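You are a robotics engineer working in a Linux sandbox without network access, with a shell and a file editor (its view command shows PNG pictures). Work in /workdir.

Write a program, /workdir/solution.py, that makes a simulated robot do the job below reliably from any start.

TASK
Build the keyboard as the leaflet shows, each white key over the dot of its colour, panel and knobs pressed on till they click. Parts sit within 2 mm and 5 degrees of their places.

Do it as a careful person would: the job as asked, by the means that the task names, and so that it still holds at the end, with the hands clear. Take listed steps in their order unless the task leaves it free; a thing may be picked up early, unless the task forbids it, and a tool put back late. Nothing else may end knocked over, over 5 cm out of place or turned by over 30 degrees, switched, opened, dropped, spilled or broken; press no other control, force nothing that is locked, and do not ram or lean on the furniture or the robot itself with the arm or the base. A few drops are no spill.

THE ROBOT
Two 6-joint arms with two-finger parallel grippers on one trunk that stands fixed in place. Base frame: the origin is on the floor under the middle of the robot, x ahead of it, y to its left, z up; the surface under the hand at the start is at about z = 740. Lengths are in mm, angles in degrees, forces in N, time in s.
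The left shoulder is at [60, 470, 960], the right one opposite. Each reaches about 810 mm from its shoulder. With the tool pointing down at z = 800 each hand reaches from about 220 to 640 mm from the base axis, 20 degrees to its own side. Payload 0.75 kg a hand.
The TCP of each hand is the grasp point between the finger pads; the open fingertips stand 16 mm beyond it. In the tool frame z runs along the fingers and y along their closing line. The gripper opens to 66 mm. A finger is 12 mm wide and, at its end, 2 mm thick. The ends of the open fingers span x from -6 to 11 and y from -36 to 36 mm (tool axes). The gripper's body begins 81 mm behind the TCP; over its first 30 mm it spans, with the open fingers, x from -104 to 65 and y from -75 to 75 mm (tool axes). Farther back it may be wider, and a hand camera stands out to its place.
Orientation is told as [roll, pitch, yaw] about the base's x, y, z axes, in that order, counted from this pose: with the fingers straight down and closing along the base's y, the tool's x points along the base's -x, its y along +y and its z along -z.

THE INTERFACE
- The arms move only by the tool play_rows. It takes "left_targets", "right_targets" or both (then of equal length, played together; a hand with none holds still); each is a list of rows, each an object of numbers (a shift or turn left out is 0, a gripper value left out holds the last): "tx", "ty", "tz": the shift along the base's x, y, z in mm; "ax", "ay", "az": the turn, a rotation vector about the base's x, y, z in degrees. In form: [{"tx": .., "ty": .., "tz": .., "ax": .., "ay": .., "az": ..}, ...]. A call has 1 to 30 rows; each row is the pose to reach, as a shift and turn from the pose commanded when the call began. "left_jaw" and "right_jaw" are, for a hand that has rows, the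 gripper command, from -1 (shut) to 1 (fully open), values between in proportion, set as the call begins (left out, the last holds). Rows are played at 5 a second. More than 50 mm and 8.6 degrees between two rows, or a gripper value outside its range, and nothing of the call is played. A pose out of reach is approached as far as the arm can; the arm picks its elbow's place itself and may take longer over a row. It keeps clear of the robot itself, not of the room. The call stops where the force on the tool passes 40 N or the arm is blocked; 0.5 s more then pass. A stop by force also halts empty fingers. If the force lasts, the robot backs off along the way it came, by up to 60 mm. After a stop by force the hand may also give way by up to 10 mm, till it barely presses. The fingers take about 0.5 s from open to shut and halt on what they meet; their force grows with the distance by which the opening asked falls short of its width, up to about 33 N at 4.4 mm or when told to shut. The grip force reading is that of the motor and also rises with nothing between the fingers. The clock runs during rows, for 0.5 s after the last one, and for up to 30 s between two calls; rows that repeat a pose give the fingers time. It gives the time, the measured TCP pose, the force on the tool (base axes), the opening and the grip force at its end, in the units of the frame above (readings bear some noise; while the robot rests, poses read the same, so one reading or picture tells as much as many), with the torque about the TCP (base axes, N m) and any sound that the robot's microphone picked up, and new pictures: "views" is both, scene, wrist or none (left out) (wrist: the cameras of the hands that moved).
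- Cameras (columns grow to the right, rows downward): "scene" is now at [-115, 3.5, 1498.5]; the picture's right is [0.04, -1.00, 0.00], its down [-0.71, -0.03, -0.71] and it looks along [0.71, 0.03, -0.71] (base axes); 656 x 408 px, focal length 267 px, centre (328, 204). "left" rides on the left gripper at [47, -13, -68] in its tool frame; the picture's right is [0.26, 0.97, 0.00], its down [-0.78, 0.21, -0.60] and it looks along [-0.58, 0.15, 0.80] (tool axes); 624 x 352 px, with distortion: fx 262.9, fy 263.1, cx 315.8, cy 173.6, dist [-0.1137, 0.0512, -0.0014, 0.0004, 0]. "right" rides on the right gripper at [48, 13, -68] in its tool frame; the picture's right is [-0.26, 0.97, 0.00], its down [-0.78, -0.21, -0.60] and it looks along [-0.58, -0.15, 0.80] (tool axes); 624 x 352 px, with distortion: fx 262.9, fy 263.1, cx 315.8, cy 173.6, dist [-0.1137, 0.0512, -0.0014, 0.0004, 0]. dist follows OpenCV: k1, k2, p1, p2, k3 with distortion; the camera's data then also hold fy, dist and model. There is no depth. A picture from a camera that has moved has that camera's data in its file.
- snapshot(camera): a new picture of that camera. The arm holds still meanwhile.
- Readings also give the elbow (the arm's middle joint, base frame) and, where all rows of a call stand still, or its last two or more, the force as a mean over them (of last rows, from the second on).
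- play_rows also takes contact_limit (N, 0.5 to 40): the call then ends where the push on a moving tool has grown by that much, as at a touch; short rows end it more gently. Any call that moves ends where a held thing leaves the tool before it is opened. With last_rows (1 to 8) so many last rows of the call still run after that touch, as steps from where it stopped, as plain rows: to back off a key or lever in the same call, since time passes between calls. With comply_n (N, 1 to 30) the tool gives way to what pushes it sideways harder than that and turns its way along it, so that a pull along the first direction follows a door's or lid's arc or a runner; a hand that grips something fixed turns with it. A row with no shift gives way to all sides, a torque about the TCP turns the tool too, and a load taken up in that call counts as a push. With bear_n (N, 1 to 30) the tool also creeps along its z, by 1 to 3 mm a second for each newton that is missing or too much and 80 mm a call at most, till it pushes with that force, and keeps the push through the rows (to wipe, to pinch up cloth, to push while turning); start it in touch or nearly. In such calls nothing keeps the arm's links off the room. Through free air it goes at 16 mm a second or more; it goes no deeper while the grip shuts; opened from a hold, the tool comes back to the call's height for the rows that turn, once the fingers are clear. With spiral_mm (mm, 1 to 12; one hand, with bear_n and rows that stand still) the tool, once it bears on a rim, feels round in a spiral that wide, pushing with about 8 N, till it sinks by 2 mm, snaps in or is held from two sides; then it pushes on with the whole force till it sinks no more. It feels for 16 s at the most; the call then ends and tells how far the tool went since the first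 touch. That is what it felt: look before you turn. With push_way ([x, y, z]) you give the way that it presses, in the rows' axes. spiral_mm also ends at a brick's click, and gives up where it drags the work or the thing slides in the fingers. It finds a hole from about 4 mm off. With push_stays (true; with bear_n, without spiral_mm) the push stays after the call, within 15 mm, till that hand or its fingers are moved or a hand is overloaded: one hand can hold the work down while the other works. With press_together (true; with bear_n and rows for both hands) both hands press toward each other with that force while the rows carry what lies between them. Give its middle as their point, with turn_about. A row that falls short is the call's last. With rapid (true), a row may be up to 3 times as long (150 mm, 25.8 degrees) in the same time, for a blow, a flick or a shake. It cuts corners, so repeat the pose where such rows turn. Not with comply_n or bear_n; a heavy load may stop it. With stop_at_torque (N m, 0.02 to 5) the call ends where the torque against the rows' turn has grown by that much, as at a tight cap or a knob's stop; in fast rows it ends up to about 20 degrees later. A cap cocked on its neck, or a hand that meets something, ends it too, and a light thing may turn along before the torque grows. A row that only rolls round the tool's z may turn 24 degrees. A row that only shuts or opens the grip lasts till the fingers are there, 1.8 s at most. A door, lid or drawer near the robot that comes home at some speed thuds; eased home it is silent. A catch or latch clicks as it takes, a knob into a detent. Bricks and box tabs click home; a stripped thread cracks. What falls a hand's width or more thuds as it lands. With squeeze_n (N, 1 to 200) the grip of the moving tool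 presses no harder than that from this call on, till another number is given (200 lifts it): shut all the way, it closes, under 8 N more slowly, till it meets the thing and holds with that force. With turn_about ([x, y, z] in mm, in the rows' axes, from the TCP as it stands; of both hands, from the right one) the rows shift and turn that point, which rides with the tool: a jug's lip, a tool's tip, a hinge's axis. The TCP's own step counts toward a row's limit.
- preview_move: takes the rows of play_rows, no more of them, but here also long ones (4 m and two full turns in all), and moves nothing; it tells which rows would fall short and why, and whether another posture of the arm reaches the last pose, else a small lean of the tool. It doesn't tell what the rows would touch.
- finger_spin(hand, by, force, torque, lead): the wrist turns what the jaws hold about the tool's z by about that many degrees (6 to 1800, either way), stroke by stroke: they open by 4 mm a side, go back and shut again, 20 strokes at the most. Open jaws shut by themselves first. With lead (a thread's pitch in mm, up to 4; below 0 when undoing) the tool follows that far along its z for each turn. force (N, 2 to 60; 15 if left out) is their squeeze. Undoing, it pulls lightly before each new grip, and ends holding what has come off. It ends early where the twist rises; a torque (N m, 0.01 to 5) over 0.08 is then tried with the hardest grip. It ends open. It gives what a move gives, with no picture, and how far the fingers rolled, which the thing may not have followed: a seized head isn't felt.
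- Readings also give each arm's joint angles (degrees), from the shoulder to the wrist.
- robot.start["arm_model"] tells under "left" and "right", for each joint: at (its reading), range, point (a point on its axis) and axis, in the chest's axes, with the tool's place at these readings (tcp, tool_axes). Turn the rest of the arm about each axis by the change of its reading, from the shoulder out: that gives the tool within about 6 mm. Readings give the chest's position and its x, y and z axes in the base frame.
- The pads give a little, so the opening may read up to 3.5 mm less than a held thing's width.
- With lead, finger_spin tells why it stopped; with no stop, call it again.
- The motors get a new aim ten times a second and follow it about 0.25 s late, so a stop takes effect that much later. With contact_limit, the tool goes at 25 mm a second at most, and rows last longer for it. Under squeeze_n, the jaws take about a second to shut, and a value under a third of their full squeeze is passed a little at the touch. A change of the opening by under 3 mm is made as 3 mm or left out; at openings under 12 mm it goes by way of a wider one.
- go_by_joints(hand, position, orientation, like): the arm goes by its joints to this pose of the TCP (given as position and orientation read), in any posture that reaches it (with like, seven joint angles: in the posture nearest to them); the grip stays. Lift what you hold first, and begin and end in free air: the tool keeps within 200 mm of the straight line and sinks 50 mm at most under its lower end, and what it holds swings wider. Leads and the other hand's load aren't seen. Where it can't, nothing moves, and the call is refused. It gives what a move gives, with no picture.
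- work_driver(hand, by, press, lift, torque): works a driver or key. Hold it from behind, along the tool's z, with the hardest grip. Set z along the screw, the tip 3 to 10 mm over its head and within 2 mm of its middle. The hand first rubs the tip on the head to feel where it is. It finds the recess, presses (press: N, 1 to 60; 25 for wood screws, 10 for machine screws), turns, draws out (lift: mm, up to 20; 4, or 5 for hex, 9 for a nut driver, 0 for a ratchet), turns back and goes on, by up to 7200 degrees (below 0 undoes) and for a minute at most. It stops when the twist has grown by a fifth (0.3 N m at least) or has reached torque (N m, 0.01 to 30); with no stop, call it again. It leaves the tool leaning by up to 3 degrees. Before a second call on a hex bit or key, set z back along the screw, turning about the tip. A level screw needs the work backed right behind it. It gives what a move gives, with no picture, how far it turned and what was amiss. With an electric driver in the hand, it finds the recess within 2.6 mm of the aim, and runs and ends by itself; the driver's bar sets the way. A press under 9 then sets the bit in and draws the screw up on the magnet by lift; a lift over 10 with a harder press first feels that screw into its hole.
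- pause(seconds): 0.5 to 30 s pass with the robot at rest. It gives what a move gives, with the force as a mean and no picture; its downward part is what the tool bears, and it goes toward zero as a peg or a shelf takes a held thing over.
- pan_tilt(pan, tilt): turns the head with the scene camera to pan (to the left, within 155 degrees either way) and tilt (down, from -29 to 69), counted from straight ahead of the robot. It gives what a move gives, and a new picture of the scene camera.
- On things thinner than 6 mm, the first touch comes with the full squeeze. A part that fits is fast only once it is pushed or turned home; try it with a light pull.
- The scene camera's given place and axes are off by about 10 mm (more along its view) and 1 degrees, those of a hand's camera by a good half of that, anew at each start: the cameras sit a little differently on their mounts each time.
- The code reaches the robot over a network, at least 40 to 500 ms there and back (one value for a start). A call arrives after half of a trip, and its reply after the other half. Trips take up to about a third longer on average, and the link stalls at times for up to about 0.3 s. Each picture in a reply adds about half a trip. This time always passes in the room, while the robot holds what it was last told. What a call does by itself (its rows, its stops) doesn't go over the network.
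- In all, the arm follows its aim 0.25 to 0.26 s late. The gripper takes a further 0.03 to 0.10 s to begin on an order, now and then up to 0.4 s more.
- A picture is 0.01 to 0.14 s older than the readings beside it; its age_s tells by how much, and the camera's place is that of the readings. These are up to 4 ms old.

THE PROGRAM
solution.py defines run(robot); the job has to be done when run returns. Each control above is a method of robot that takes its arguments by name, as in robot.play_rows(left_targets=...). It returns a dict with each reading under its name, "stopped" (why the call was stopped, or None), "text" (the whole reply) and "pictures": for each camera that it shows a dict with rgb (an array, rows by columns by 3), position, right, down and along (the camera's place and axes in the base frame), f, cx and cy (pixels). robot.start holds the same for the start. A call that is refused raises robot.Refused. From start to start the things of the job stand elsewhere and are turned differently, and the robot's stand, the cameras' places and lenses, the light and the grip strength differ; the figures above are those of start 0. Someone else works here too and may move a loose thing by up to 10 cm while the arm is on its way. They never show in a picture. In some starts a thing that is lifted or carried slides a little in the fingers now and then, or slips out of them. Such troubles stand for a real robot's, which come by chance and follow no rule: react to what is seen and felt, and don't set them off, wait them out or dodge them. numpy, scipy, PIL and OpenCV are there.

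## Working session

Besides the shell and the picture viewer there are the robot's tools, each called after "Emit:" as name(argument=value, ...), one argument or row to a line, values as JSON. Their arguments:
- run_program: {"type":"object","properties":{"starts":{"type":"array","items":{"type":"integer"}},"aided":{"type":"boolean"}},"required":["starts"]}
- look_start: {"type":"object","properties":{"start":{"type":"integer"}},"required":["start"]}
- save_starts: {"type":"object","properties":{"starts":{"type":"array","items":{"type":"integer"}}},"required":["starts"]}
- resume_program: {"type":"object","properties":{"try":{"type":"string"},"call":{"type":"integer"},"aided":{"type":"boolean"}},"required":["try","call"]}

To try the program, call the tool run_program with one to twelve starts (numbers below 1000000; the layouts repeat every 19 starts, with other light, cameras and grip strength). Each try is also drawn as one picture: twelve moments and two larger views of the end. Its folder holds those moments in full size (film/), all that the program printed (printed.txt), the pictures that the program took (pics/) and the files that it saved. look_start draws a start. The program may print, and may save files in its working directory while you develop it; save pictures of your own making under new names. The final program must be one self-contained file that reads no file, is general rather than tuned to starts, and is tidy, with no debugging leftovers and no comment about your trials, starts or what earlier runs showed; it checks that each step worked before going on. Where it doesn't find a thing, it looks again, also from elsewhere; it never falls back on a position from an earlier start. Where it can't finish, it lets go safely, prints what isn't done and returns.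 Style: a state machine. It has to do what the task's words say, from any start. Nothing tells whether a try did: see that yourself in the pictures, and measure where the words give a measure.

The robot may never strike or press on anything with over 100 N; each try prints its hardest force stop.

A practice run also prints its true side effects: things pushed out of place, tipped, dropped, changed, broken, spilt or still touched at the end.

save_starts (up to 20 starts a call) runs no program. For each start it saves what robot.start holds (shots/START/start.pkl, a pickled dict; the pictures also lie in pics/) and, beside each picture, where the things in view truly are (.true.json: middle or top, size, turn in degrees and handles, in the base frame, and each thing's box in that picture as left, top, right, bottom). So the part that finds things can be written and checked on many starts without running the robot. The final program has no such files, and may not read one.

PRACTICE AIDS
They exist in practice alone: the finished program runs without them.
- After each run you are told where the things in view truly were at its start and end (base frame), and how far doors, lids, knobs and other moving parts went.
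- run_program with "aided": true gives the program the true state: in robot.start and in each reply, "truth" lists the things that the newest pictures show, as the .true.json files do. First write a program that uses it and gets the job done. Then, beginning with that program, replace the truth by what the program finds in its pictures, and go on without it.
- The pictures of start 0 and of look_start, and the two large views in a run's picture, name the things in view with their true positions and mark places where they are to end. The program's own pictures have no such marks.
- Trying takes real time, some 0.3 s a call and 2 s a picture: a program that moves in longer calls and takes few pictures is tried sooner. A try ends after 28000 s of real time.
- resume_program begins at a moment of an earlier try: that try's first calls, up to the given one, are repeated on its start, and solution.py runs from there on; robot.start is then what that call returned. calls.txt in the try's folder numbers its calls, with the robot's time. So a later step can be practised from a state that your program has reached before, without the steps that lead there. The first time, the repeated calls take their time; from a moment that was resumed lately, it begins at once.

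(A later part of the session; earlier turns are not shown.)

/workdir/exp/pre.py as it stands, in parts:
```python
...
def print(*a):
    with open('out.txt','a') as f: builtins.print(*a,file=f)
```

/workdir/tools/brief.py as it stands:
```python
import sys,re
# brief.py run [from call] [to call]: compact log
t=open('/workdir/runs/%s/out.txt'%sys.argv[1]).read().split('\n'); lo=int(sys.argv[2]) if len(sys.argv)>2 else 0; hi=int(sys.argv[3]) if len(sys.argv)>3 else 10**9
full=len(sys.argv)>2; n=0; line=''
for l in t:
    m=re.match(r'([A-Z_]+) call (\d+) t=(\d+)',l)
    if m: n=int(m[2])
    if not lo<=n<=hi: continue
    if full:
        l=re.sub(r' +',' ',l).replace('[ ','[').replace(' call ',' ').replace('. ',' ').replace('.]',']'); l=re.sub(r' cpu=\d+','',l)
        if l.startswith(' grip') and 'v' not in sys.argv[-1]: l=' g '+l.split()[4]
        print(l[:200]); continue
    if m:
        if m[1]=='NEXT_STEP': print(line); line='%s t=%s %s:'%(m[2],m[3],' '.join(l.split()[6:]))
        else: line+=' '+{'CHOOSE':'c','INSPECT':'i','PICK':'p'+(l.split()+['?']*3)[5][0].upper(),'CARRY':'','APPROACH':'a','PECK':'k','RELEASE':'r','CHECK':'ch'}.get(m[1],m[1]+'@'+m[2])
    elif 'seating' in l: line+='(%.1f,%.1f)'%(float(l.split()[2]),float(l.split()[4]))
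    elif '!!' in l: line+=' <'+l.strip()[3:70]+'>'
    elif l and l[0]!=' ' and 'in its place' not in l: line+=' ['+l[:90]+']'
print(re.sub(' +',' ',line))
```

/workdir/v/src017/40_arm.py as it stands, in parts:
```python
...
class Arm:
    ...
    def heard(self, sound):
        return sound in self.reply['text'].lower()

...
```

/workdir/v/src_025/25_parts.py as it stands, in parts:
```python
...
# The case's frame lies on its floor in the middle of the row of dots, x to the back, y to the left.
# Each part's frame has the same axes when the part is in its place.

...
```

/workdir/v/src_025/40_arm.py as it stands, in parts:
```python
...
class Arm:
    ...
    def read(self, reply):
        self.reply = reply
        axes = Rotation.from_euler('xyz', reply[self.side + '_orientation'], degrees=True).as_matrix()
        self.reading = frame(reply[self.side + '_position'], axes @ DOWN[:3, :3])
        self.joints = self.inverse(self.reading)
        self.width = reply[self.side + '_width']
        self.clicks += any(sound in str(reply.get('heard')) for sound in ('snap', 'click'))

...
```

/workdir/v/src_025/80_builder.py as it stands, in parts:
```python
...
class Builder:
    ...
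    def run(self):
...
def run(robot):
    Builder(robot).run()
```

Emit:
run_program(
  starts=[140,143,148,149,134,136,144,135],
)

```text
start 140: the program ran to its end; ended at 1367 s after 519 calls; force stops 0; side effects: none; picture: runs/025_start140/film.png
truly, at the start (base frame, mm): red dot piano key middle [405.0, 270.0, 757.0], turned -93.0 degrees; black piano key middle [352.0, -64.0, 762.0], turned 28.0 degrees; orange dot piano key middle [403.0, -274.0, 757.0], turned 94.0 degrees; black piano key middle [537.0, 198.0, 762.0], turned -92.0 degrees; yellow dot piano key middle [483.0, 155.0, 757.0], turned -87.0 degrees; green dot piano key middle [405.0, -345.0, 757.0], turned -89.0 degrees; black piano key middle [433.0, 433.0, 753.0], turned -180.0 degrees; teal dot piano key middle [405.0, 325.0, 757.0], turned -93.0 degrees; black piano key middle [537.0, 284.0, 762.0], turned -88.0 degrees; blue dot piano key middle [372.0, -430.0, 753.0], turned -145.0 degrees; black piano key middle [521.0, 412.0, 753.0], turned 79.0 degrees; purple dot piano key middle [405.0, 215.0, 757.0], turned -87.0 degrees; pink dot piano key middle [405.0, -180.0, 757.0], turned -89.0 degrees; contact strip middle [630.0, -260.0, 761.0], turned -90.0 degrees; modulation wheel middle [544.0, -330.0, 771.0], turned -90.0 degrees; control panel middle [627.0, 240.0, 761.0], turned -90.0 degrees
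truly, at the end (base frame, mm): red dot piano key middle [489.0, 50.0, 777.0], turned -90.0 degrees; black piano key middle [514.0, 12.0, 782.0], turned -90.0 degrees; orange dot piano key middle [489.0, 26.0, 777.0], turned -90.0 degrees; black piano key middle [514.0, -83.0, 782.0], turned -90.0 degrees; yellow dot piano key middle [489.0, 3.0, 777.0], turned -90.0 degrees; green dot piano key middle [490.0, -21.0, 777.0], turned -90.0 degrees; black piano key middle [514.0, -29.0, 782.0], turned -90.0 degrees; teal dot piano key middle [490.0, -44.0, 777.0], turned -90.0 degrees; black piano key middle [514.0, -56.0, 782.0], turned -90.0 degrees; blue dot piano key middle [490.0, -67.0, 777.0], turned -90.0 degrees; black piano key middle [514.0, 41.0, 782.0], turned -90.0 degrees; purple dot piano key middle [489.0, -91.0, 777.0], turned -90.0 degrees; pink dot piano key middle [490.0, -115.0, 777.0], turned -90.0 degrees; contact strip middle [514.0, -33.0, 763.0], turned -90.0 degrees; modulation wheel middle [475.0, 89.0, 783.0], turned -90.0 degrees; control panel middle [560.0, -32.0, 791.0], turned -90.0 degrees

start 143: the program ran to its end; ended at 1533 s after 580 calls; force stops 0; side effects: none; picture: runs/025_start143/film.png
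truly, at the start (base frame, mm): red dot piano key middle [455.0, 170.0, 757.0], turned -93.0 degrees; black piano key middle [587.0, 55.0, 762.0], turned -88.0 degrees; orange dot piano key middle [482.0, -335.0, 757.0], turned 99.0 degrees; black piano key middle [587.0, 98.0, 762.0], turned -92.0 degrees; yellow dot piano key middle [426.0, -24.0, 757.0], turned 17.0 degrees; green dot piano key middle [488.0, -439.0, 757.0], turned 84.0 degrees; black piano key middle [587.0, 141.0, 762.0], turned -91.0 degrees; teal dot piano key middle [455.0, 225.0, 757.0], turned -93.0 degrees; black piano key middle [472.0, 313.0, 753.0], turned 48.0 degrees; blue dot piano key middle [541.0, -530.0, 748.0], turned 130.0 degrees; black piano key middle [571.0, 208.0, 762.0], turned 116.0 degrees; purple dot piano key middle [455.0, 115.0, 757.0], turned -87.0 degrees; pink dot piano key middle [455.0, -280.0, 757.0], turned -89.0 degrees; contact strip middle [680.0, -360.0, 761.0], turned -90.0 degrees; modulation wheel middle [594.0, -430.0, 771.0], turned -90.0 degrees; control panel middle [677.0, 140.0, 761.0], turned -90.0 degrees
truly, at the end (base frame, mm): red dot piano key middle [539.0, -49.0, 777.0], turned -90.0 degrees; black piano key middle [563.0, -128.0, 782.0], turned -90.0 degrees; orange dot piano key middle [539.0, -73.0, 777.0], turned -90.0 degrees; black piano key middle [564.0, -86.0, 782.0], turned -90.0 degrees; yellow dot piano key middle [539.0, -96.0, 777.0], turned -90.0 degrees; green dot piano key middle [539.0, -119.0, 777.0], turned -90.0 degrees; black piano key middle [564.0, -58.0, 782.0], turned -90.0 degrees; teal dot piano key middle [539.0, -143.0, 777.0], turned -90.0 degrees; black piano key middle [563.0, -182.0, 782.0],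 turned -90.0 degrees; blue dot piano key middle [539.0, -167.0, 777.0], turned -90.0 degrees; black piano key middle [563.0, -155.0, 782.0], turned -90.0 degrees; purple dot piano key middle [539.0, -190.0, 777.0], turned -90.0 degrees; pink dot piano key middle [539.0, -213.0, 777.0], turned -90.0 degrees; modulation wheel middle [525.0, -8.0, 783.0], turned -89.0 degrees; control panel middle [609.0, -131.0, 791.0], turned -90.0 degrees; ribbed knob middle [619.0, -191.0, 805.0], turned 148.0 degrees

start 148: the program ran to its end; ended at 1525 s after 483 calls; force stops 0; side effects: none; picture: runs/025_start148/film.png
truly, at the start (base frame, mm): red dot piano key middle [405.0, 270.0, 757.0], turned -93.0 degrees; black piano key middle [388.0, 91.0, 762.0], turned -172.0 degrees; orange dot piano key middle [405.0, -235.0, 757.0], turned -90.0 degrees; black piano key middle [502.0, 201.0, 762.0], turned 165.0 degrees; yellow dot piano key middle [343.0, -71.0, 757.0], turned 158.0 degrees; green dot piano key middle [362.0, -431.0, 753.0], turned 180.0 degrees; black piano key middle [481.0, 412.0, 753.0], turned 136.0 degrees; teal dot piano key middle [386.0, 405.0, 753.0], turned 32.0 degrees; black piano key middle [537.0, 284.0, 762.0], turned -88.0 degrees; blue dot piano key middle [405.0, -290.0, 757.0], turned -90.0 degrees; black piano key middle [570.0, 406.0, 753.0], turned 86.0 degrees; purple dot piano key middle [405.0, 215.0, 757.0], turned -87.0 degrees; pink dot piano key middle [441.0, -185.0, 757.0], turned -100.0 degrees; contact strip middle [630.0, -260.0, 761.0], turned -90.0 degrees; modulation wheel middle [544.0, -330.0, 771.0], turned -90.0 degrees; control panel middle [627.0, 240.0, 761.0], turned -90.0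 degrees
truly, at the end (base frame, mm): red dot piano key middle [489.0, 49.0, 777.0], turned -90.0 degrees; black piano key middle [513.0, -57.0, 782.0], turned -90.0 degrees; orange dot piano key middle [489.0, 26.0, 777.0], turned -90.0 degrees; black piano key middle [514.0, 40.0, 782.0], turned -90.0 degrees; yellow dot piano key middle [489.0, 2.0, 777.0], turned -90.0 degrees; green dot piano key middle [489.0, -21.0, 777.0], turned -90.0 degrees; black piano key middle [514.0, -30.0, 782.0], turned -90.0 degrees; teal dot piano key middle [489.0, -45.0, 777.0], turned -90.0 degrees; black piano key middle [514.0, 11.0, 782.0], turned -90.0 degrees; blue dot piano key middle [489.0, -69.0, 777.0], turned -90.0 degrees; black piano key middle [514.0, -83.0, 782.0], turned -90.0 degrees; purple dot piano key middle [489.0, -92.0, 777.0], turned -90.0 degrees; pink dot piano key middle [489.0, -116.0, 777.0], turned -90.0 degrees; modulation wheel middle [495.0, 89.0, 778.0], turned -90.0 degrees; control panel middle [627.0, 240.0, 761.0], turned -90.0 degrees; ribbed knob middle [497.0, -256.0, 757.0], turned 2.0 degrees

start 149: the program ran to its end; ended at 1381 s after 503 calls; force stops 0; side effects: none; picture: runs/025_start149/film.png
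truly, at the start (base frame, mm): red dot piano key middle [432.0, 429.0, 748.0], turned -112.0 degrees; black piano key middle [537.0, 155.0, 762.0], turned -88.0 degrees; orange dot piano key middle [405.0, -235.0, 757.0], turned -90.0 degrees; black piano key middle [537.0, 198.0, 762.0], turned -92.0 degrees; yellow dot piano key middle [372.0, -34.0, 757.0], turned 170.0 degrees; green dot piano key middle [405.0, -345.0, 757.0], turned -89.0 degrees; black piano key middle [537.0, 241.0, 762.0], turned -91.0 degrees; teal dot piano key middle [405.0, 325.0, 757.0], turned -93.0 degrees; black piano key middle [421.0, 270.0, 762.0], turned -83.0 degrees; blue dot piano key middle [405.0, -290.0, 757.0], turned -90.0 degrees; black piano key middle [533.0, 373.0, 760.0], turned 1.0 degrees; purple dot piano key middle [405.0, 215.0, 757.0], turned -87.0 degrees; pink dot piano key middle [405.0, -180.0, 757.0], turned -89.0 degrees; contact strip middle [630.0, -260.0, 761.0], turned -90.0 degrees; modulation wheel middle [544.0, -330.0, 771.0], turned -90.0 degrees; control panel middle [627.0, 240.0, 761.0], turned -90.0 degrees
truly, at the end (base frame, mm): red dot piano key middle [489.0, 48.0, 777.0], turned -90.0 degrees; black piano key middle [513.0, 11.0, 782.0], turned -91.0 degrees; orange dot piano key middle [489.0, 25.0, 777.0], turned -90.0 degrees; black piano key middle [513.0, -85.0, 782.0], turned -90.0 degrees; yellow dot piano key middle [488.0, 2.0, 777.0], turned -90.0 degrees; green dot piano key middle [489.0, -22.0, 777.0], turned -90.0 degrees; black piano key middle [513.0, -57.0, 782.0], turned -90.0 degrees; teal dot piano key middle [488.0, -46.0, 777.0], turned -90.0 degrees; black piano key middle [513.0, 39.0, 782.0], turned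 -91.0 degrees; blue dot piano key middle [488.0, -69.0, 777.0], turned -90.0 degrees; black piano key middle [513.0, -31.0, 782.0], turned -90.0 degrees; purple dot piano key middle [488.0, -92.0, 777.0], turned -90.0 degrees; pink dot piano key middle [488.0, -117.0, 777.0], turned -90.0 degrees; modulation wheel middle [474.0, 88.0, 783.0], turned -90.0 degrees; control panel middle [559.0, -34.0, 791.0], turned -90.0 degrees; ribbed knob middle [568.0, 26.0, 805.0], turned 24.0 degrees

start 134: the program ran to its end; ended at 1453 s after 532 calls; force stops 0; side effects: none; picture: runs/025_start134/film.png
truly, at the start (base frame, mm): red dot piano key middle [476.0, 393.0, 754.0], turned 173.0 degrees; black piano key middle [635.0, -22.0, 762.0], turned -155.0 degrees; orange dot piano key middle [355.0, -190.0, 757.0], turned -66.0 degrees; black piano key middle [537.0, 198.0, 762.0], turned -92.0 degrees; yellow dot piano key middle [335.0, 56.0, 757.0], turned 151.0 degrees; green dot piano key middle [415.0, -309.0, 757.0], turned 52.0 degrees; black piano key middle [537.0, 241.0, 762.0], turned -91.0 degrees; teal dot piano key middle [402.0, 409.0, 753.0], turned 3.0 degrees; black piano key middle [481.0, 294.0, 762.0], turned 94.0 degrees; blue dot piano key middle [526.0, -408.0, 748.0], turned 74.0 degrees; black piano key middle [594.0, 359.0, 762.0], turned -80.0 degrees; purple dot piano key middle [405.0, 215.0, 757.0], turned -87.0 degrees; pink dot piano key middle [383.0, -470.0, 748.0], turned -29.0 degrees; contact strip middle [630.0, -260.0, 761.0], turned -90.0 degrees; modulation wheel middle [545.0, -330.0, 771.0], turned -90.0 degrees; control panel middle [627.0, 240.0, 761.0], turned -90.0 degrees
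truly, at the end (base frame, mm): red dot piano key middle [471.0, 43.0, 777.0], turned -96.0 degrees; black piano key middle [485.0, -65.0, 782.0], turned -96.0 degrees; orange dot piano key middle [469.0, 20.0, 777.0], turned -96.0 degrees; black piano key middle [487.0, -38.0, 782.0], turned -96.0 degrees; yellow dot piano key middle [467.0, -4.0, 777.0], turned -96.0 degrees; green dot piano key middle [464.0, -27.0, 777.0], turned -96.0 degrees; black piano key middle [491.0, 3.0, 782.0], turned -96.0 degrees; teal dot piano key middle [462.0, -50.0, 777.0], turned -96.0 degrees; black piano key middle [495.0, 31.0, 782.0], turned -96.0 degrees; blue dot piano key middle [459.0, -74.0, 777.0], turned -96.0 degrees; black piano key middle [482.0, -92.0, 782.0], turned -96.0 degrees; purple dot piano key middle [457.0, -97.0, 777.0], turned -96.0 degrees; pink dot piano key middle [455.0, -121.0, 777.0], turned -96.0 degrees; contact strip middle [487.0, -41.0, 763.0], turned -96.0 degrees; modulation wheel middle [460.0, 83.0, 783.0], turned -96.0 degrees; control panel middle [532.0, -46.0, 791.0], turned -96.0 degrees

start 136: the program ran to its end; ended at 1574 s after 576 calls; force stops 0; side effects: none; picture: runs/025_start136/film.png
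truly, at the start (base frame, mm): red dot piano key middle [409.0, 243.0, 757.0], turned 80.0 degrees; black piano key middle [629.0, 21.0, 762.0], turned -32.0 degrees; orange dot piano key middle [405.0, -285.0, 757.0], turned -90.0 degrees; black piano key middle [537.0, 148.0, 762.0], turned -92.0 degrees; yellow dot piano key middle [330.0, 59.0, 757.0], turned 36.0 degrees; green dot piano key middle [505.0, -457.0, 748.0], turned 78.0 degrees; black piano key middle [537.0, 191.0, 762.0], turned -91.0 degrees; teal dot piano key middle [424.0, 336.0, 754.0], turned 142.0 degrees; black piano key middle [561.0, 253.0, 762.0], turned -176.0 degrees; blue dot piano key middle [348.0, -412.0, 757.0], turned -86.0 degrees; black piano key middle [575.0, 358.0, 753.0], turned 164.0 degrees; purple dot piano key middle [405.0, 165.0, 757.0], turned -87.0 degrees; pink dot piano key middle [405.0, -230.0, 757.0], turned -89.0 degrees; contact strip middle [630.0, -310.0, 761.0], turned -90.0 degrees; modulation wheel middle [544.0, -380.0, 771.0], turned -90.0 degrees; control panel middle [627.0, 190.0, 761.0], turned -90.0 degrees
truly, at the end (base frame, mm): red dot piano key middle [474.0, -4.0, 777.0], turned -95.0 degrees; black piano key middle [491.0, -84.0, 782.0], turned -95.0 degrees; orange dot piano key middle [471.0, -27.0, 777.0], turned -95.0 degrees; black piano key middle [488.0, -111.0, 782.0], turned -95.0 degrees; yellow dot piano key middle [470.0, -51.0, 777.0], turned -95.0 degrees; green dot piano key middle [467.0, -74.0, 777.0], turned -95.0 degrees; black piano key middle [494.0, -43.0, 782.0], turned -95.0 degrees; teal dot piano key middle [465.0, -97.0, 777.0], turned -95.0 degrees; black piano key middle [497.0, -15.0, 782.0], turned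 -95.0 degrees; blue dot piano key middle [463.0, -121.0, 777.0], turned -95.0 degrees; black piano key middle [486.0, -138.0, 782.0], turned -95.0 degrees; purple dot piano key middle [461.0, -144.0, 777.0], turned -95.0 degrees; pink dot piano key middle [459.0, -167.0, 777.0], turned -95.0 degrees; modulation wheel middle [463.0, 37.0, 783.0], turned -95.0 degrees; control panel middle [536.0, -92.0, 791.0], turned -95.0 degrees; ribbed knob middle [540.0, -152.0, 805.0], turned 171.0 degrees

start 144: the program ran to its end; ended at 1485 s after 567 calls; force stops 0; side effects: none; picture: runs/025_start144/film.png
truly, at the start (base frame, mm): red dot piano key middle [528.0, 350.0, 748.0], turned -97.0 degrees; black piano key middle [620.0, -10.0, 762.0], turned 1.0 degrees; orange dot piano key middle [349.0, -279.0, 757.0], turned -77.0 degrees; black piano key middle [537.0, 148.0, 762.0], turned -92.0 degrees; yellow dot piano key middle [405.0, 110.0, 757.0], turned -87.0 degrees; green dot piano key middle [379.0, -455.0, 754.0], turned -65.0 degrees; black piano key middle [516.0, 197.0, 762.0], turned -123.0 degrees; teal dot piano key middle [405.0, 275.0, 757.0], turned -93.0 degrees; black piano key middle [378.0, 235.0, 762.0], turned -89.0 degrees; blue dot piano key middle [472.0, -333.0, 757.0], turned -176.0 degrees; black piano key middle [520.0, 255.0, 762.0], turned -111.0 degrees; purple dot piano key middle [405.0, 165.0, 757.0], turned -87.0 degrees; pink dot piano key middle [405.0, -230.0, 757.0], turned -89.0 degrees; contact strip middle [630.0, -310.0, 761.0], turned -90.0 degrees; modulation wheel middle [544.0, -380.0, 771.0], turned -90.0 degrees; control panel middle [627.0, 190.0, 761.0], turned -90.0 degrees
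truly, at the end (base frame, mm): red dot piano key middle [474.0, -4.0, 777.0], turned -95.0 degrees; black piano key middle [494.0, -43.0, 782.0], turned -95.0 degrees; orange dot piano key middle [471.0, -27.0, 777.0], turned -95.0 degrees; black piano key middle [496.0, -15.0, 782.0], turned -95.0 degrees; yellow dot piano key middle [468.0, -50.0, 777.0], turned -95.0 degrees; green dot piano key middle [467.0, -74.0, 777.0], turned -95.0 degrees; black piano key middle [487.0, -111.0, 782.0], turned -95.0 degrees; teal dot piano key middle [464.0, -97.0, 777.0], turned -95.0 degrees; black piano key middle [490.0, -84.0, 782.0], turned -96.0 degrees; blue dot piano key middle [462.0, -120.0, 777.0], turned -96.0 degrees; black piano key middle [485.0, -138.0, 782.0], turned -96.0 degrees; purple dot piano key middle [460.0, -144.0, 777.0], turned -95.0 degrees; pink dot piano key middle [458.0, -167.0, 777.0], turned -95.0 degrees; modulation wheel middle [462.0, 38.0, 783.0], turned -95.0 degrees; control panel middle [535.0, -92.0, 791.0], turned -95.0 degrees; ribbed knob middle [539.0, -152.0, 805.0], turned -61.0 degrees

start 135: the program ran to its end; ended at 1428 s after 504 calls; force stops 0; side effects: none; picture: runs/025_start135/film.png
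truly, at the start (base frame, mm): red dot piano key middle [405.0, 270.0, 757.0], turned -93.0 degrees; black piano key middle [352.0, 68.0, 762.0], turned 144.0 degrees; orange dot piano key middle [405.0, -235.0, 757.0], turned -90.0 degrees; black piano key middle [503.0, 204.0, 762.0], turned -179.0 degrees; yellow dot piano key middle [405.0, 160.0, 757.0], turned -87.0 degrees; green dot piano key middle [435.0, -414.0, 753.0], turned -126.0 degrees; black piano key middle [543.0, 434.0, 753.0], turned 74.0 degrees; teal dot piano key middle [405.0, 325.0, 757.0], turned -93.0 degrees; black piano key middle [570.0, 295.0, 762.0], turned 11.0 degrees; blue dot piano key middle [354.0, -327.0, 757.0], turned -79.0 degrees; black piano key middle [437.0, 392.0, 758.0], turned -22.0 degrees; purple dot piano key middle [405.0, 215.0, 757.0], turned -87.0 degrees; pink dot piano key middle [405.0, -180.0, 757.0], turned -89.0 degrees; contact strip middle [630.0, -260.0, 761.0], turned -90.0 degrees; modulation wheel middle [544.0, -330.0, 771.0], turned -90.0 degrees; control panel middle [627.0, 240.0, 761.0], turned -90.0 degrees
truly, at the end (base frame, mm): red dot piano key middle [489.0, 49.0, 777.0], turned -90.0 degrees; black piano key middle [513.0, -29.0, 782.0], turned -90.0 degrees; orange dot piano key middle [488.0, 26.0, 777.0], turned -90.0 degrees; black piano key middle [513.0, 40.0, 782.0], turned -90.0 degrees; yellow dot piano key middle [488.0, 3.0, 777.0], turned -90.0 degrees; green dot piano key middle [488.0, -21.0, 777.0], turned -90.0 degrees; black piano key middle [513.0, -57.0, 782.0], turned -90.0 degrees; teal dot piano key middle [488.0, -45.0, 777.0], turned -90.0 degrees; black piano key middle [513.0, -83.0, 782.0], turned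 -90.0 degrees; blue dot piano key middle [488.0, -68.0, 777.0], turned -90.0 degrees; black piano key middle [513.0, 12.0, 782.0], turned -90.0 degrees; purple dot piano key middle [488.0, -92.0, 777.0], turned -90.0 degrees; pink dot piano key middle [488.0, -115.0, 777.0], turned -90.0 degrees; modulation wheel middle [474.0, 89.0, 783.0], turned -90.0 degrees; control panel middle [559.0, -33.0, 791.0], turned -90.0 degrees; ribbed knob middle [568.0, 27.0, 805.0], turned 59.0 degrees
```

```bash
cd /workdir; cat > tools/odd.py <<'EOF'
import sys,subprocess,re,glob
# odd.py RUNNO: only the steps that did not go the plain way
for d in sorted(glob.glob('/workdir/runs/%s_*'%sys.argv[1])):
    r=d.split('/')[-1]; L=subprocess.run(['python3','/workdir/tools/brief.py',r],capture_output=True,text=True).stdout.split('\n')
    print('==',r,open(d+'/out.txt').read().count('is in its place'),'placed',L[0][:200] if len(L[0])>30 else '')
    for l in L[1:]:
        s=re.sub(r'\([^)]*\)|@\d+| <heard[^>]*(click|snap)[^>]*>| <\d+ heard[^>]*(click|snap)[^>]*>','',l).split(':',1)[-1].strip()
        if not re.fullmatch(r'c i p. (STAGE c i p. )?a k (k )?r (PRESS )?ch DONE|FINISH END|',s): print('  ',re.sub(r'ch(\([^)]*\))+',lambda m:'ch'+m[1],l)[:int(sys.argv[2]) if len(sys.argv)>2 else 420])
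EOF
python3 tools/odd.py 025
```

```text
== 025_start134 19 placed 
   39 t=166 contact strip: c i pR  a k(0.9,5.6) r ch(0.8,-0.9) DONE@55
   55 t=210 red key: c i pL  a k(1.0,8.9)(0.9,3.8) r ch(0.6,-0.2) DONE@72
   72 t=261 orange key: c i pR  a k(2.2,17.7) k(2.3,17.4) k(0.8,4.7)(0.8,1.5) r ch(1.2,6.7) DONE@97
   97 t=321 yellow key: c i pL  a k(2.0,13.1) k(0.7,6.2)(0.7,2.8) r ch(0.5,-0.3) DONE@122
   122 t=385 green key: c i pR  a k  STAGE@132 c i pL  a k(1.1,10.2) r ch(0.4,-0.2) DONE@157
   157 t=490 teal key: c i pL  a k(1.2,11.1) k(3.0,12.6) k(0.1,6.2)(0.2,2.8) r ch(0.5,0.1) DONE@181
   181 t=544 blue key: c i pR  a k(0.7,7.4)(0.5,2.0) r ch(0.6,-0.2) DONE@199
   199 t=593 purple key: c i pL  STAGE@207 c i pR  a k(1.9,13.6) k(0.7,8.5)(0.6,4.0) r ch(0.5,-0.4) DONE@234
   234 t=691 pink key: c i pR  a k(0.7,9.5) r ch(0.3,0.1) DONE@251
   251 t=742 black key 1: c DRAW_CASE@251 LOCATE_CASE@260 c i pL  STAGE@270 c i pL  a k(0.6,8.1)(0.5,3.9) r ch(0.9,3.0) DONE@294
   294 t=862 black key 2: c i pL  a k(0.7,8.2)(1.4,3.4) r ch(1.0,8.6) DONE@309
   309 t=897 black key 3: c i pL  a k(0.8,7.9)(0.8,6.2) r ch(0.8,1.6) DONE@325
   325 t=935 black key 4: c i pR  a k(3.8,18.4) k(2.5,16.1) k(1.9,9.9)(2.2,7.9) r ch(1.8,5.8) DONE@351
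   351 t=998 black key 5: c i pL  STAGE@359 c i pR  a k(1.0,9.3)(1.6,6.5) r ch(2.0,1.5) DONE@383
   383 t=1092 wheel: c i pR  STAGE@391 c i pL  a k(0.3,3.9) r ch(0.7,0.4) DONE@412
   412 t=1169 panel: c i pL  STAGE@420 c i pL  a k(1.5,14.0)(0.5,7.4) r PRESS@440 <448 heard: snap> ch(0.4,0.8) DONE@451
   451 t=1264 knob 1: c i pR  a k(1.6,10.1) k(0.3,5.2)(0.4,1.1) r PRESS@473 <479 heard: snap> ch(0.1,-1.1) DONE@482
   482 t=1337 knob 2: c i pR  a k(0.7,7.5)(0.6,2.7) r PRESS@496 <502 heard: snap> ch(0.3,-1.9) DONE@505
   505 t=1387 knob 3: c i pR  a k(0.7,7.5)(0.7,2.5) r PRESS@520 <528 heard: snap> ch(0.8,-2.4) DONE@531
== 025_start135 19 placed 
   39 t=173 contact strip: c i pR  a k(0.8,3.1) r ch(0.7,-0.3) DONE@55
   55 t=219 red key: c i pL  a k(1.1,10.1)(0.9,6.0) r ch(0.5,-0.3) DONE@71
   71 t=265 orange key: c i pR  a k(1.1,10.5) k(0.6,8.2)(0.3,5.7) r ch(0.3,-0.1) DONE@91
   91 t=316 yellow key: c i pL  a k(0.3,9.6)(0.7,4.0) r ch(0.6,-0.1) DONE@107
   107 t=361 green key: c i pR  a k(0.7,9.3) r ch(0.2,-0.3) DONE@125
   125 t=409 teal key: c i pL  STAGE@133 c i pR  a k(1.0,6.3)(0.8,1.3) r ch(0.8,-0.2) DONE@159
   159 t=508 blue key: c i pR  a k(2.4,15.4) k(0.3,9.0)(0.4,3.4) r ch(0.6,-0.3) DONE@179
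   179 t=556 purple key: c i pL  HAND_OVER@187  STAGE@197 c i pR  a k(1.0,15.5) k(0.8,9.4)(0.8,2.0) r ch(0.4,-0.3) DONE@223
   223 t=672 pink key: c i pR  a k(0.4,8.3) r ch(0.6,0.2) DONE@237
   237 t=705 black key 1: c i pL  a k(0.8,7.8)(0.7,1.2) r ch(0.6,1.0) DONE@256
   256 t=762 black key 2: c i pL  a k(0.9,8.7)(0.9,4.5) r ch(0.7,3.9) DONE@273
   273 t=805 black key 3: c i pL  a k(1.0,8.2)(1.2,4.3) r ch(0.4,0.4) DONE@292
   292 t=861 black key 4: c i pL  STAGE@300 c i pR  a k(0.5,9.0)(0.7,1.8) r ch(2.0,1.4) DONE@324
   324 t=955 black key 5: c i pL  STAGE@332 c i pR  a k(0.7,10.7) k(0.3,8.8)(1.0,6.5) r ch(0.5,-0.1) DONE@361
   361 t=1069 wheel: c i pR  STAGE@369 c i pL  a k(0.8,3.7) r ch(0.2,0.6) DONE@391
   391 t=1155 panel: c i pL  STAGE@400 c i pR  a k(0.8,14.7)(1.1,9.3) r PRESS@423 <430 heard: snap> ch(0.6,0.8) DONE@433
   433 t=1265 knob 1: c i pR  a k(0.7,7.9)(0.7,0.7) r PRESS@447 <453 heard: snap> ch(0.2,-1.1) DONE@456
   456 t=1315 knob 2: c i pR  a k(0.2,7.2)(0.3,1.5) r PRESS@470 <476 heard: snap> ch(0.4,-1.9) DONE@479
   479 t=1366 knob 3: c i pR  a k(0.8,6.1)(0.6,2.6) r PRESS@494 <500 heard: snap> ch(0.3,-1.2) DONE@503
== 025_start136 19 placed 
   41 t=171 contact strip: c i pR  a k(0.8,4.5) r ch(0.6,-0.2) DONE@58
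   58 t=218 red key: c i pL  a k(0.8,7.8) r ch(0.4,-0.1) DONE@76
   76 t=264 orange key: c i pR  a k(0.6,7.5)(0.8,1.7) r ch(0.3,-0.3) DONE@94
   94 t=311 yellow key: c i pR  a k(0.6,7.3)(0.5,2.5) r ch(0.4,-0.4) DONE@113
   113 t=362 green key: c i pR  a <122 stopped in row 9 (right hand): the held thing left the tool; th> [stopped: stopped in row 9 (right hand): the held thing left the tool; the commanded pose i] BACK_OFF@122 LOST@122 c i pR  a k(1.8,15.4) k(0.6,8.3) r ch(0.3,-0.1) DONE@144
   144 t=440 teal key: c i pL  STAGE@152 c i pR  a k(0.8,7.7)(0.6,1.0) r ch(0.5,-0.4) DONE@176
   176 t=531 blue key: c i pR  STAGE@184 c i pR  a k(2.0,15.5) k(0.8,7.9)(0.5,1.3) r ch(0.5,-0.3) DONE@211
   211 t=622 purple key: c i pL  STAGE@219 c i pR  a k(0.8,7.8)(0.8,1.8) r ch(0.6,-0.4) DONE@240
   240 t=700 pink key: c i pR  a k(0.7,8.8) r ch(0.5,-0.1) DONE@255
   255 t=732 black key 1: c DRAW_CASE@255 LOCATE_CASE@264 c i pR  STAGE@273 c i pL  a k(0.6,7.5)(0.9,2.9) r ch(0.9,0.9) DONE@297
   297 t=857 black key 2: c i pL  a k(4.0,18.0) k(0.8,7.8)(0.9,2.1) r ch(0.7,1.0) DONE@317
   317 t=905 black key 3: c i pR  a k(4.6,16.7) k(0.8,8.0)(1.8,1.4) r ch(0.8,0.6) DONE@344
   344 t=982 black key 4: c i pL  STAGE@351 c i pR  a k(1.4,7.7)(1.5,5.8) r ch(0.7,1.9) DONE@373
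   373 t=1059 black key 5: c i pL  STAGE@381 c i pR  a k(3.0,16.3) k(3.0,16.3) k(1.4,7.2)(1.2,3.4) r ch(0.3,0.3) DONE@415
   415 t=1170 wheel: c i pR  STAGE@422 c i pL  a k(0.9,6.8) r ch(0.6,-0.9) DONE@444
   444 t=1248 panel: c i pL  STAGE@453 c i pR  a k(1.1,14.2)(1.0,8.4) r PRESS@475 <482 heard: snap> ch(0.6,1.2) DONE@485
   485 t=1359 knob 1: c i pR  a k(0.9,10.2) k(1.5,10.2) k(0.5,7.4)(0.5,1.7) r PRESS@509 <516 heard: snap> ch(0.2,-2.0) DONE@519
   519 t=1428 knob 2: c i pR  a k(0.5,5.9)(0.5,1.2) r PRESS@535 <541 heard: snap> ch(0.3,-1.9) DONE@544
   544 t=1486 knob 3: c i pR  a k(0.5,8.7)(0.1,3.1) r PRESS@564 <572 heard: snap> ch(0.8,-1.9) DONE@575
== 025_start140 19 placed 
   43 t=180 contact strip: c i pR  a k(0.5,2.5) r ch(0.9,-0.7) DONE@59
   59 t=223 red key: c i pL  a k(0.9,7.9) r ch(0.7,0.2) DONE@75
   75 t=264 orange key: c i pR  a k(0.5,8.9)(0.5,1.9) r ch(0.3,-0.1) DONE@92
   92 t=307 yellow key: c i pL  a k(0.8,6.2)(0.5,2.0) r ch(0.5,0.0) DONE@109
   109 t=350 green key: c i pR  a k(0.8,9.6) r ch(0.4,-0.3) DONE@125
   125 t=391 teal key: c i pL  STAGE@133 c i pL  STAGE@146 c i pL  STAGE@159 c i pR  a k(0.9,9.8)(0.4,0.4) r ch(0.4,-0.3) DONE@183
   183 t=547 blue key: c i pR  a k(0.7,7.8)(0.6,2.2) r ch(0.5,-0.1) DONE@198
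   198 t=582 purple key: c i pL  HAND_OVER@206  STAGE@216 c i pR  a k(0.5,7.5)(0.5,1.8) r ch(0.2,-0.3) DONE@237
   237 t=687 pink key: c i pR  a k(1.8,14.7) k(0.5,8.9) r ch(0.6,0.2) DONE@255
   255 t=724 black key 1: c i pL  a k(1.0,9.3)(0.5,7.8) r ch(0.6,10.6) DONE@272
   272 t=767 black key 2: c i pR  a k(0.5,7.6)(1.0,6.6) r ch(1.1,3.2) DONE@290
   290 t=816 black key 3: c i pL  a k(0.9,7.0)(0.4,2.0) r ch(0.7,1.4) DONE@309
   309 t=870 black key 4: c i pL  STAGE@317 c i pR  a k(0.7,6.5)(0.5,1.9) r ch(0.7,0.6) DONE@339
   339 t=950 black key 5: c i pL  STAGE@347 c i pR  a k(1.1,12.5) k(2.6,18.6) k(1.2,11.3) k(3.0,20.4) k(1.6,14.5) k(0.8,5.1)(0.5,1.4) r ch(0.1,0.8) DONE@389
   389 t=1065 wheel: c i pR  STAGE@396 c i pL  a k(0.7,4.4) r ch(0.3,1.2) DONE@419
   419 t=1141 panel: c i pL  a k(1.9,13.8)(1.9,11.3) r PRESS@436 <443 heard: snap> ch(0.6,0.6) DONE@446
   446 t=1202 knob 1: c i pR  a k(0.5,6.1)(0.5,1.5) r PRESS@463 <469 heard: snap> ch(0.1,-0.8) DONE@472
   472 t=1262 knob 2: c i pR  a k(0.7,7.5)(0.8,2.3) r PRESS@486 <491 heard: snap> ch(0.2,-1.7) DONE@494
   494 t=1309 knob 3: c i pR  a k(0.6,9.6)(0.5,1.1) r PRESS@508 <515 heard: snap> ch(0.4,-1.3) DONE@518
== 025_start143 19 placed 
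   38 t=154 contact strip: c i pR  STAGE@46 c i pR  a k(2.2,6.8) k(0.7,2.5) r ch(0.5,0.2) DONE@71
   71 t=239 red key: c i pL  STAGE@79 c i pR  a k(1.9,12.4) k(1.6,8.1) r ch(0.9,-0.0) DONE@107
   107 t=334 orange key: c i pR  a k(2.2,15.7) k(0.8,7.8)(0.7,1.5) r ch(0.5,-0.1) DONE@128
   128 t=382 yellow key: c i pR  a k(0.7,8.5)(0.7,1.2) r ch(0.4,-0.3) DONE@146
   146 t=430 green key: c i pR  a k(0.9,9.0) r ch(0.5,-0.0) DONE@163
   163 t=471 teal key: c i pL c i pL  STAGE@180 c i pR  a k(0.9,8.2)(0.7,1.7) r ch(0.4,-0.0) DONE@203
   203 t=583 blue key: c i pR  a k(0.7,8.1)(0.7,0.8) r ch(0.7,0.2) DONE@218
   218 t=620 purple key: c i pL  STAGE@227 c i pR  a k(0.7,7.5)(0.6,2.2) r ch(0.5,0.1) DONE@249
   249 t=710 pink key: c i pR  a k(0.5,9.5) r ch(0.6,0.1) DONE@263
   263 t=740 black key 1: c i pL  STAGE@271 c i pR  a k [stopped: something is in the way] BACK_OFF@287  a k(0.9,9.9)(1.0,9.2) k(0.5,7.9)(0.4,3.4) r ch(1.1,10.6) DONE@301
   301 t=834 black key 2: c i pL  STAGE@309 c i pR  a k(0.2,8.5)(1.1,4.3) r ch(0.7,1.6) DONE@331
   331 t=914 black key 3: c i pL  STAGE@339 c i pR  a k(0.4,8.9)(0.4,7.2) r ch(1.9,1.1) DONE@360
   360 t=993 black key 4: c i pL  STAGE@368 c i pR  a k(0.4,8.8)(1.5,0.7) r ch(1.3,2.7) MEND@392(2.3,1.5) PRESS@392 ch(0.5,-0.5) DONE@401
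   401 t=1104 black key 5: c i pL  STAGE@409 c i pR  a k(0.4,8.6)(0.1,3.5) r ch(0.5,-0.2) DONE@433
   433 t=1193 wheel: c i pR  a k(2.6,6.0) k(0.9,4.0) r ch(0.3,-0.8) DONE@456
   456 t=1254 panel: c i pL  STAGE@464 c i pR  a k(1.7,14.4)(0.7,3.1) r PRESS@485 <493 heard: snap> ch(0.5,0.6) DONE@496
   496 t=1352 knob 1: c i pR  a k(0.8,6.2)(0.1,2.9) r PRESS@510 <517 heard: snap> ch(0.0,-2.3) DONE@520
   520 t=1402 knob 2: c i pR  a k(0.7,9.7)(3.0,8.2) k(1.4,8.9)(1.6,2.2) r PRESS@539 <547 heard: snap> ch(0.2,-1.8) DONE@550
   550 t=1467 knob 3: c i pR  a k(0.7,9.9) k(0.7,6.9)(0.7,1.2) r PRESS@569 <575 heard: snap> ch(0.2,-1.0) DONE@578
== 025_start144 19 placed 
   40 t=167 contact strip: c i pR  a k(0.5,6.3) k(0.5,2.5) r ch(0.5,-0.3) DONE@59
   59 t=218 red key: c i pL  STAGE@67 c i pL  a k(0.9,9.1)(0.9,3.6) r ch(0.7,-0.0) DONE@90
   90 t=302 orange key: c i pR  a k(0.5,7.8)(0.4,2.0) r ch(0.2,-0.1) DONE@108
   108 t=348 yellow key: c i pL  STAGE@116 c i pR  a k(0.5,6.6)(0.4,2.4) r ch(0.4,-0.1) DONE@137
   137 t=422 green key: c i pR  a k(0.7,10.1) r ch(0.2,-0.3) DONE@155
   155 t=474 teal key: c i pL  STAGE@163 c i pR  a k(3.5,16.8) k(0.3,8.1)(0.3,2.0) r ch(0.6,-0.1) DONE@189
   189 t=558 blue key: c i pR  a k(0.4,7.9)(0.5,0.9) r ch(0.5,0.1) DONE@204
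   204 t=593 purple key: c i pL  STAGE@212 c i pR  a k(0.5,7.9)(0.1,3.3) r ch(0.3,0.0) DONE@233
   233 t=668 pink key: c i pR  a k(3.0,17.0) k(0.7,8.7) r ch(0.5,0.5) DONE@252
   252 t=706 black key 1: c DRAW_CASE@252 LOCATE_CASE@261 c i pR  STAGE@271 c i pL  a k(0.6,8.1)(0.6,1.8) r ch(2.0,16.8) DONE@293
   293 t=817 black key 2: c i pR  a k(0.8,8.0)(0.7,6.0) r ch(0.3,9.6) DONE@311
   311 t=867 black key 3: c i pL  STAGE@319 c i pR  a k(0.5,9.8)(0.7,1.9) r ch(0.9,1.6) DONE@340
   340 t=943 black key 4: c i pL  STAGE@348 c i pR  a k(0.6,7.9)(1.0,1.0) r ch(0.3,-0.1) DONE@371
   371 t=1026 black key 5: c i pL  STAGE@379 c i pR  a k(2.1,16.5) k(0.8,9.2)(0.9,6.0) r ch(0.1,0.1) DONE@408
   408 t=1118 wheel: c i pR  STAGE@415 c i pL  a k(5.3,26.0) k(0.3,4.7)(0.7,1.8) r ch(0.5,-0.7) DONE@443
   443 t=1202 panel: c i pL  HAND_OVER@452  STAGE@464 c i pR  a k(1.1,14.7)(1.2,2.9) r PRESS@485 <492 heard: snap> ch(0.4,0.8) DONE@495
   495 t=1327 knob 1: c i pR  a k(0.7,6.7)(0.7,1.9) r PRESS@509 <515 heard: snap> ch(0.4,-1.4) DONE@518
   518 t=1375 knob 2: c i pR  a k(0.7,9.4)(0.7,0.6) r PRESS@532 <539 heard: snap> ch(0.4,-1.1) DONE@542
   542 t=1427 knob 3: c i pR  a k(0.5,7.5)(0.6,1.4) r PRESS@556 <563 heard: snap> ch(0.9,-0.4) DONE@566
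== 025_start148 14 placed 
   39 t=160 contact strip: c i pR  a k(0.8,3.7) r ch(1.0,-0.3) DONE@56
   56 t=205 red key: c i pL  a k(0.7,8.1) r ch(0.6,-0.1) DONE@72
   72 t=248 orange key: c i pR  a k(0.6,9.4)(0.8,3.6) r ch(0.5,-0.3) DONE@90
   90 t=295 yellow key: c i pL  a k(0.7,7.9)(0.8,2.7) r ch(0.2,-0.3) DONE@108
   108 t=345 green key: c i pR  a k(1.3,9.0) r ch(0.5,-0.2) DONE@124
   124 t=385 teal key: c i pL  STAGE@133 c i pR  a k(0.7,6.9)(0.5,2.2) r ch(0.6,0.0) DONE@156
   156 t=477 blue key: c i pR  a k(0.3,8.8)(0.2,2.3) r ch(0.4,-0.1) DONE@173
   173 t=516 purple key: c i pL  STAGE@181 c i pR  a k(1.1,11.3) k(0.8,7.2)(0.5,2.9) r ch(0.7,-0.1) DONE@209
   209 t=616 pink key: c i pR  a k(0.8,9.1) r ch(0.2,0.1) DONE@224
   224 t=647 black key 1: c i pL  a k(0.8,8.7)(0.7,4.3) r ch(0.7,-0.0) DONE@242
   242 t=699 black key 2: c i pL  a k(0.3,9.0)(0.5,1.4) r ch(0.5,2.5) DONE@258
   258 t=737 black key 3: c i pL  a k(1.0,9.2)(1.3,5.0) r ch(0.5,0.2) DONE@277
   277 t=789 black key 4: c i pL  STAGE@285 c i pR  a k(0.6,8.9)(1.0,1.3) r ch(0.4,0.1) DONE@307
   307 t=872 black key 5: c i pL  STAGE@315 c i pR  a k(1.0,8.6)(1.5,5.8) r ch(0.4,-0.1) DONE@338
   338 t=958 wheel: c i pR STAGE@345 c i pL a k(17.9,25.9) k(1.0,4.0) r ch(0.2,-0.7) MEND@373(3.5,12.8) RUMMAGE@373 c FIND@378 RUMMAGE@379 c FIND@384 RUMMAGE@408 c FIND@412 c i c FIND@426 RUMMAGE@454(21.1,-5.1)(21.1,-5.1) c i RUMMAGE@462 c i RUMMAGE@470 c FIND@474 GIVE_UP@482 [not done: wheel, panel, knob 1, knob 2, knob 3] FINISH@482 END@483
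== 025_start149 19 placed 
   40 t=169 contact strip: c i pR  a k(1.8,6.9) k(0.1,4.0) r ch(0.7,-0.5) DONE@62
   62 t=227 red key: c i pL  a k(0.5,9.3)(0.8,6.3) r ch(0.7,-0.3) DONE@80
   80 t=283 orange key: c i pR  a k(2.0,13.2) k(0.9,10.3)(0.7,9.7) k(0.5,6.1)(0.7,2.3) r ch(0.6,-0.1) DONE@105
   105 t=342 yellow key: c i pL  a k(0.8,5.7)(0.7,3.3) r ch(0.5,-0.1) DONE@124
   124 t=397 green key: c i pR  a k(4.3,15.6) k(1.4,10.4) k(0.4,8.5) r ch(0.7,-0.5) DONE@148
   148 t=454 teal key: c i pL  STAGE@156 c i pR  a k(0.7,7.7)(0.6,1.8) r ch(0.5,-0.2) DONE@180
   180 t=547 blue key: c i pR  a k(0.4,8.2)(0.3,2.3) r ch(0.3,-0.3) DONE@195
   195 t=581 purple key: c i pL  STAGE@203 c i pR  a k(1.1,10.0)(0.8,4.7) r ch(0.7,-0.2) DONE@226
   226 t=671 pink key: c i pR  a k(0.8,8.5) r ch(0.5,0.1) DONE@241
   241 t=704 black key 1: c i pL  a k(0.7,8.6)(0.8,1.7) r ch(1.1,0.7) DONE@258
   258 t=750 black key 2: c i pL  a k(0.7,9.3)(0.8,3.3) r ch(0.3,0.2) DONE@274
   274 t=790 black key 3: c i pL  a k(0.7,10.9) k(0.8,7.7)(0.9,2.8) r ch(0.7,0.1) DONE@294
   294 t=841 black key 4: c i pL  STAGE@301 c i pR  a k(0.4,8.4)(0.8,2.3) r ch(0.8,1.7) DONE@325
   325 t=924 black key 5: c i pL  STAGE@333 c i pR  a k(0.8,8.2)(0.8,2.4) r ch(1.6,1.1) DONE@357
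   357 t=1020 wheel: c i pR  STAGE@364 c i pL  a k(1.0,3.0) r ch(0.0,-1.0) DONE@385
   385 t=1094 panel: c i pL  STAGE@394 c i pR  a k(1.6,20.8) k(1.0,14.9)(1.4,3.9) r PRESS@421 <428 heard: snap> ch(0.7,0.9) DONE@431
   431 t=1214 knob 1: c i pR  a k(0.5,7.5)(0.4,2.9) r PRESS@445 <451 heard: snap> ch(0.2,-1.0) DONE@454
   454 t=1265 knob 2: c i pR  a k(0.5,7.5)(0.7,2.2) r PRESS@469 <475 heard: snap> ch(0.2,-1.9) DONE@478
   478 t=1320 knob 3: c i pR  a k(0.6,7.5)(0.7,1.8) r PRESS@492 <499 heard: snap> ch(0.4,-1.8) DONE@502
```

```bash
cd /workdir && sed -i "s/\.split(':',1)\[-1\].strip()/.split(':',1)[-1].strip(); s=re.sub(' +',' ',s)/; s/a k (k )?r/a k (k )?(k )?r/" tools/odd.py && python3 tools/brief.py 025_start148 345 384 | cut -c1-190; cat tools/pics.py
```

```text
CARRY 345 t=975 right wheel
STAGE 345 t=975 right wheel
 sink 349 drop 26.0 lag 0.3 miss [-0.38 -0.58 0.34] [0.1 -0.2 -0.2] q [59 53 56 -3 66 -149] F [1.9, 1.7, 6.8]
 g 25.7
CHOOSE 351 t=992 right wheel
 -> left wheel [-68 54 11 -0 0 30] cost 0.1 fit 0.0 site [0.0 0.0 15.1] lean 22 open 26
INSPECT 352 t=997 left wheel
 observe 353 left gone: [] new: []
 measure 353 354 True [0.67 0.40] wheel [-0.1 -0.4 0.6 -0.1 0.0 0.6] at [-70.5 51.7 10.8 -0.0 0.3 30.6]
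 -> left wheel [-70 52 11 -0 0 31] cost 0.1 fit 0.0 site [0.0 0.0 15.1] lean 22 open 26
PICK 354 t=1005 left wheel
 sink 357 drop 11.0 lag -1.6 miss [-0.49 0.56 -1.61] [0.3 -0.0 0.0] q [66 53 60 -28 71 -76] F [-0.9, 2.2, 1.9]
 g 13.0
 held 359 share 0.81 change [1.5 0.2 -1.2 -0.0 5.5 0.0]
CARRY 359 t=1015 left wheel
APPROACH 359 t=1015 left wheel
 held 360 share 0.31 change [-0.0 -0.0 0.0 0.0 0.0 0.0]
 case 360 0.65 [-0.39 0.04 -0.08 0.10 0.16 0.03]
PECK 360 t=1019 left wheel
 sink 363 drop 21.5 lag 21.0 miss [3.35 -4.00 20.99] [-0.9 1.4 0.0] q [52 39 81 -35 45 -110] F [-6.4, 5.3, 17.0]
 held 363 share 0.52 change [-20.3 -0.2 1.1 -0.0 -1.2 0.4]
 case 363 0.65 [0.43 -0.20 0.35 -0.09 -0.07 -0.12]
 seating aside 17.93 rise 25.93 [-17.47 -4.04 25.93 -0.77 -2.45 0.06]
PECK 364 t=1028 left wheel
 sink 367 drop 21.5 lag -0.5 miss [-0.20 0.78 -0.52] [0.4 -0.4 0.2] q [50 44 76 -31 47 -115] F [0.6, 0.6, 3.0]
 held 367 share 0.16 change [-0.0 -0.0 0.0 0.0 0.0 0.0]
 case 367 0.70 [-0.43 0.19 -0.02 0.09 0.11 -0.05]
 seating aside 0.96 rise 4.02 [-0.68 0.67 4.02 0.34 0.31 0.05]
RELEASE 368 t=1035 left wheel
 g 20.9
CHECK 370 t=1038 left wheel
 g 65.7
 case 371 0.66 [-0.18 -0.41 -0.31 -0.08 -0.35 0.14]
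 seating aside 0.56 rise 6.98 [0.09 0.56 6.98 -3.18 -0.00 0.01]
 seating aside 0.56 rise 6.98 [0.09 0.56 6.98 -3.18 -0.00 0.01]
 seated 371 False 0.07 n4 x1.63
 case 372 0.66 [0.34 -0.32 0.26 -0.10 0.04 0.08]
 seating aside 0.10 rise -0.40 [0.01 0.10 -0.40 -0.49 -0.00 0.05]
 seating aside 0.10 rise -0.40 [0.01 0.10 -0.40 -0.49 -0.00 0.05]
 seated 372 False 0.14 n7 x1.04
 case 373 0.66 [0.08 -0.04 -0.31 0.03 -0.11 -0.04]
 seating aside 0.17 rise -0.71 [0.17 0.03 -0.71 0.54 0.00 0.13]
 seating aside 0.17 rise -0.71 [0.17 0.03 -0.71 0.54 0.00 0.13]
 seated 373 False 0.16 n8 x1.01
MEND 373 t=1047 left wheel
 seating aside 3.47 rise 12.79 [-0.06 -3.47 12.79 -4.19 0.00 -4.62]
RUMMAGE 373 t=1047 left wheel
 case 375 0.72 [-1.13 0.21 0.25 0.05 0.17 0.03]
 case 376 0.70 [-0.11 -0.89 -0.05 -0.24 -0.05 -0.04]
 case 377 0.69 [1.39 0.29 0.24 0.02 -0.12 -0.05]
 case 378 0.68 [-0.22 0.79 0.33 0.12 0.34 0.09]
 rummage [375, 376, 377, 378] share 0.25 [170 187 11 55 49 81]
CHOOSE 378 t=1067 right wheel
FIND 378 t=1067 right wheel
 observe 379 right gone: [] new: []
RUMMAGE 379 t=1075 right wheel
 case 380 0.67 [-1.40 0.41 0.33 -0.12 0.59 0.03]
 case 381 0.72 [0.54 -1.07 0.09 0.16 -0.56 -0.00]
 case 383 0.67 [0.48 0.41 -0.35 -0.08 0.01 0.00]
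 case 384 0.68 [-0.34 0.07 0.05 0.17 0.08 0.07]
 rummage [380, 381, 383, 384] share 0.24 [54 123 17 -179 -0 8]
CHOOSE 384 t=1096 left wheel
FIND 384 t=1096 left wheel
 observe 385 left gone: [] new: []
 observe 387 right gone: [] new: []
 observe 388 right gone: [] new: []
 observe 390 left gone: [] new: []
 observe 392 right gone: [] new: []
 observe 393 right gone: [] new: []
 observe 394 right gone: [] new: []
 observe 395 right gone: [] new: []
 observe 396 right gone: [] new: []
 observe 397 right gone: [] new: []
 observe 398 right gone: [] new: []
 observe 399 right gone: [] new: []
 observe 400 right gone: [] new: []
 observe 401 right gone: [] new: []
 observe 403 left gone: [] new: []
 observe 404 left gone: [] new: []
 observe 405 left gone: [] new: []
 observe 406 left gone: [] new: []
 observe 407 left gone: [] new: []
 observe 408 left gone: [] new: []

from replay import *
# pics.py run n1,n2 [scale] [cols] [flags t=things f=fingers n=no case] [crop l,t,r,b]
a=sys.argv; R=Run(a[1]); fl=a[5] if len(a)>5 else ''
montage([R.pic(int(n),float(a[3]) if len(a)>3 else 1.0,'n' not in fl,'t' in fl,.55 if 'g' in fl else .8,eval(a[6]) if len(a)>6 else None,'f' in fl) for n in a[2].split(',')],int(a[4]) if len(a)>4 else 3)
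```

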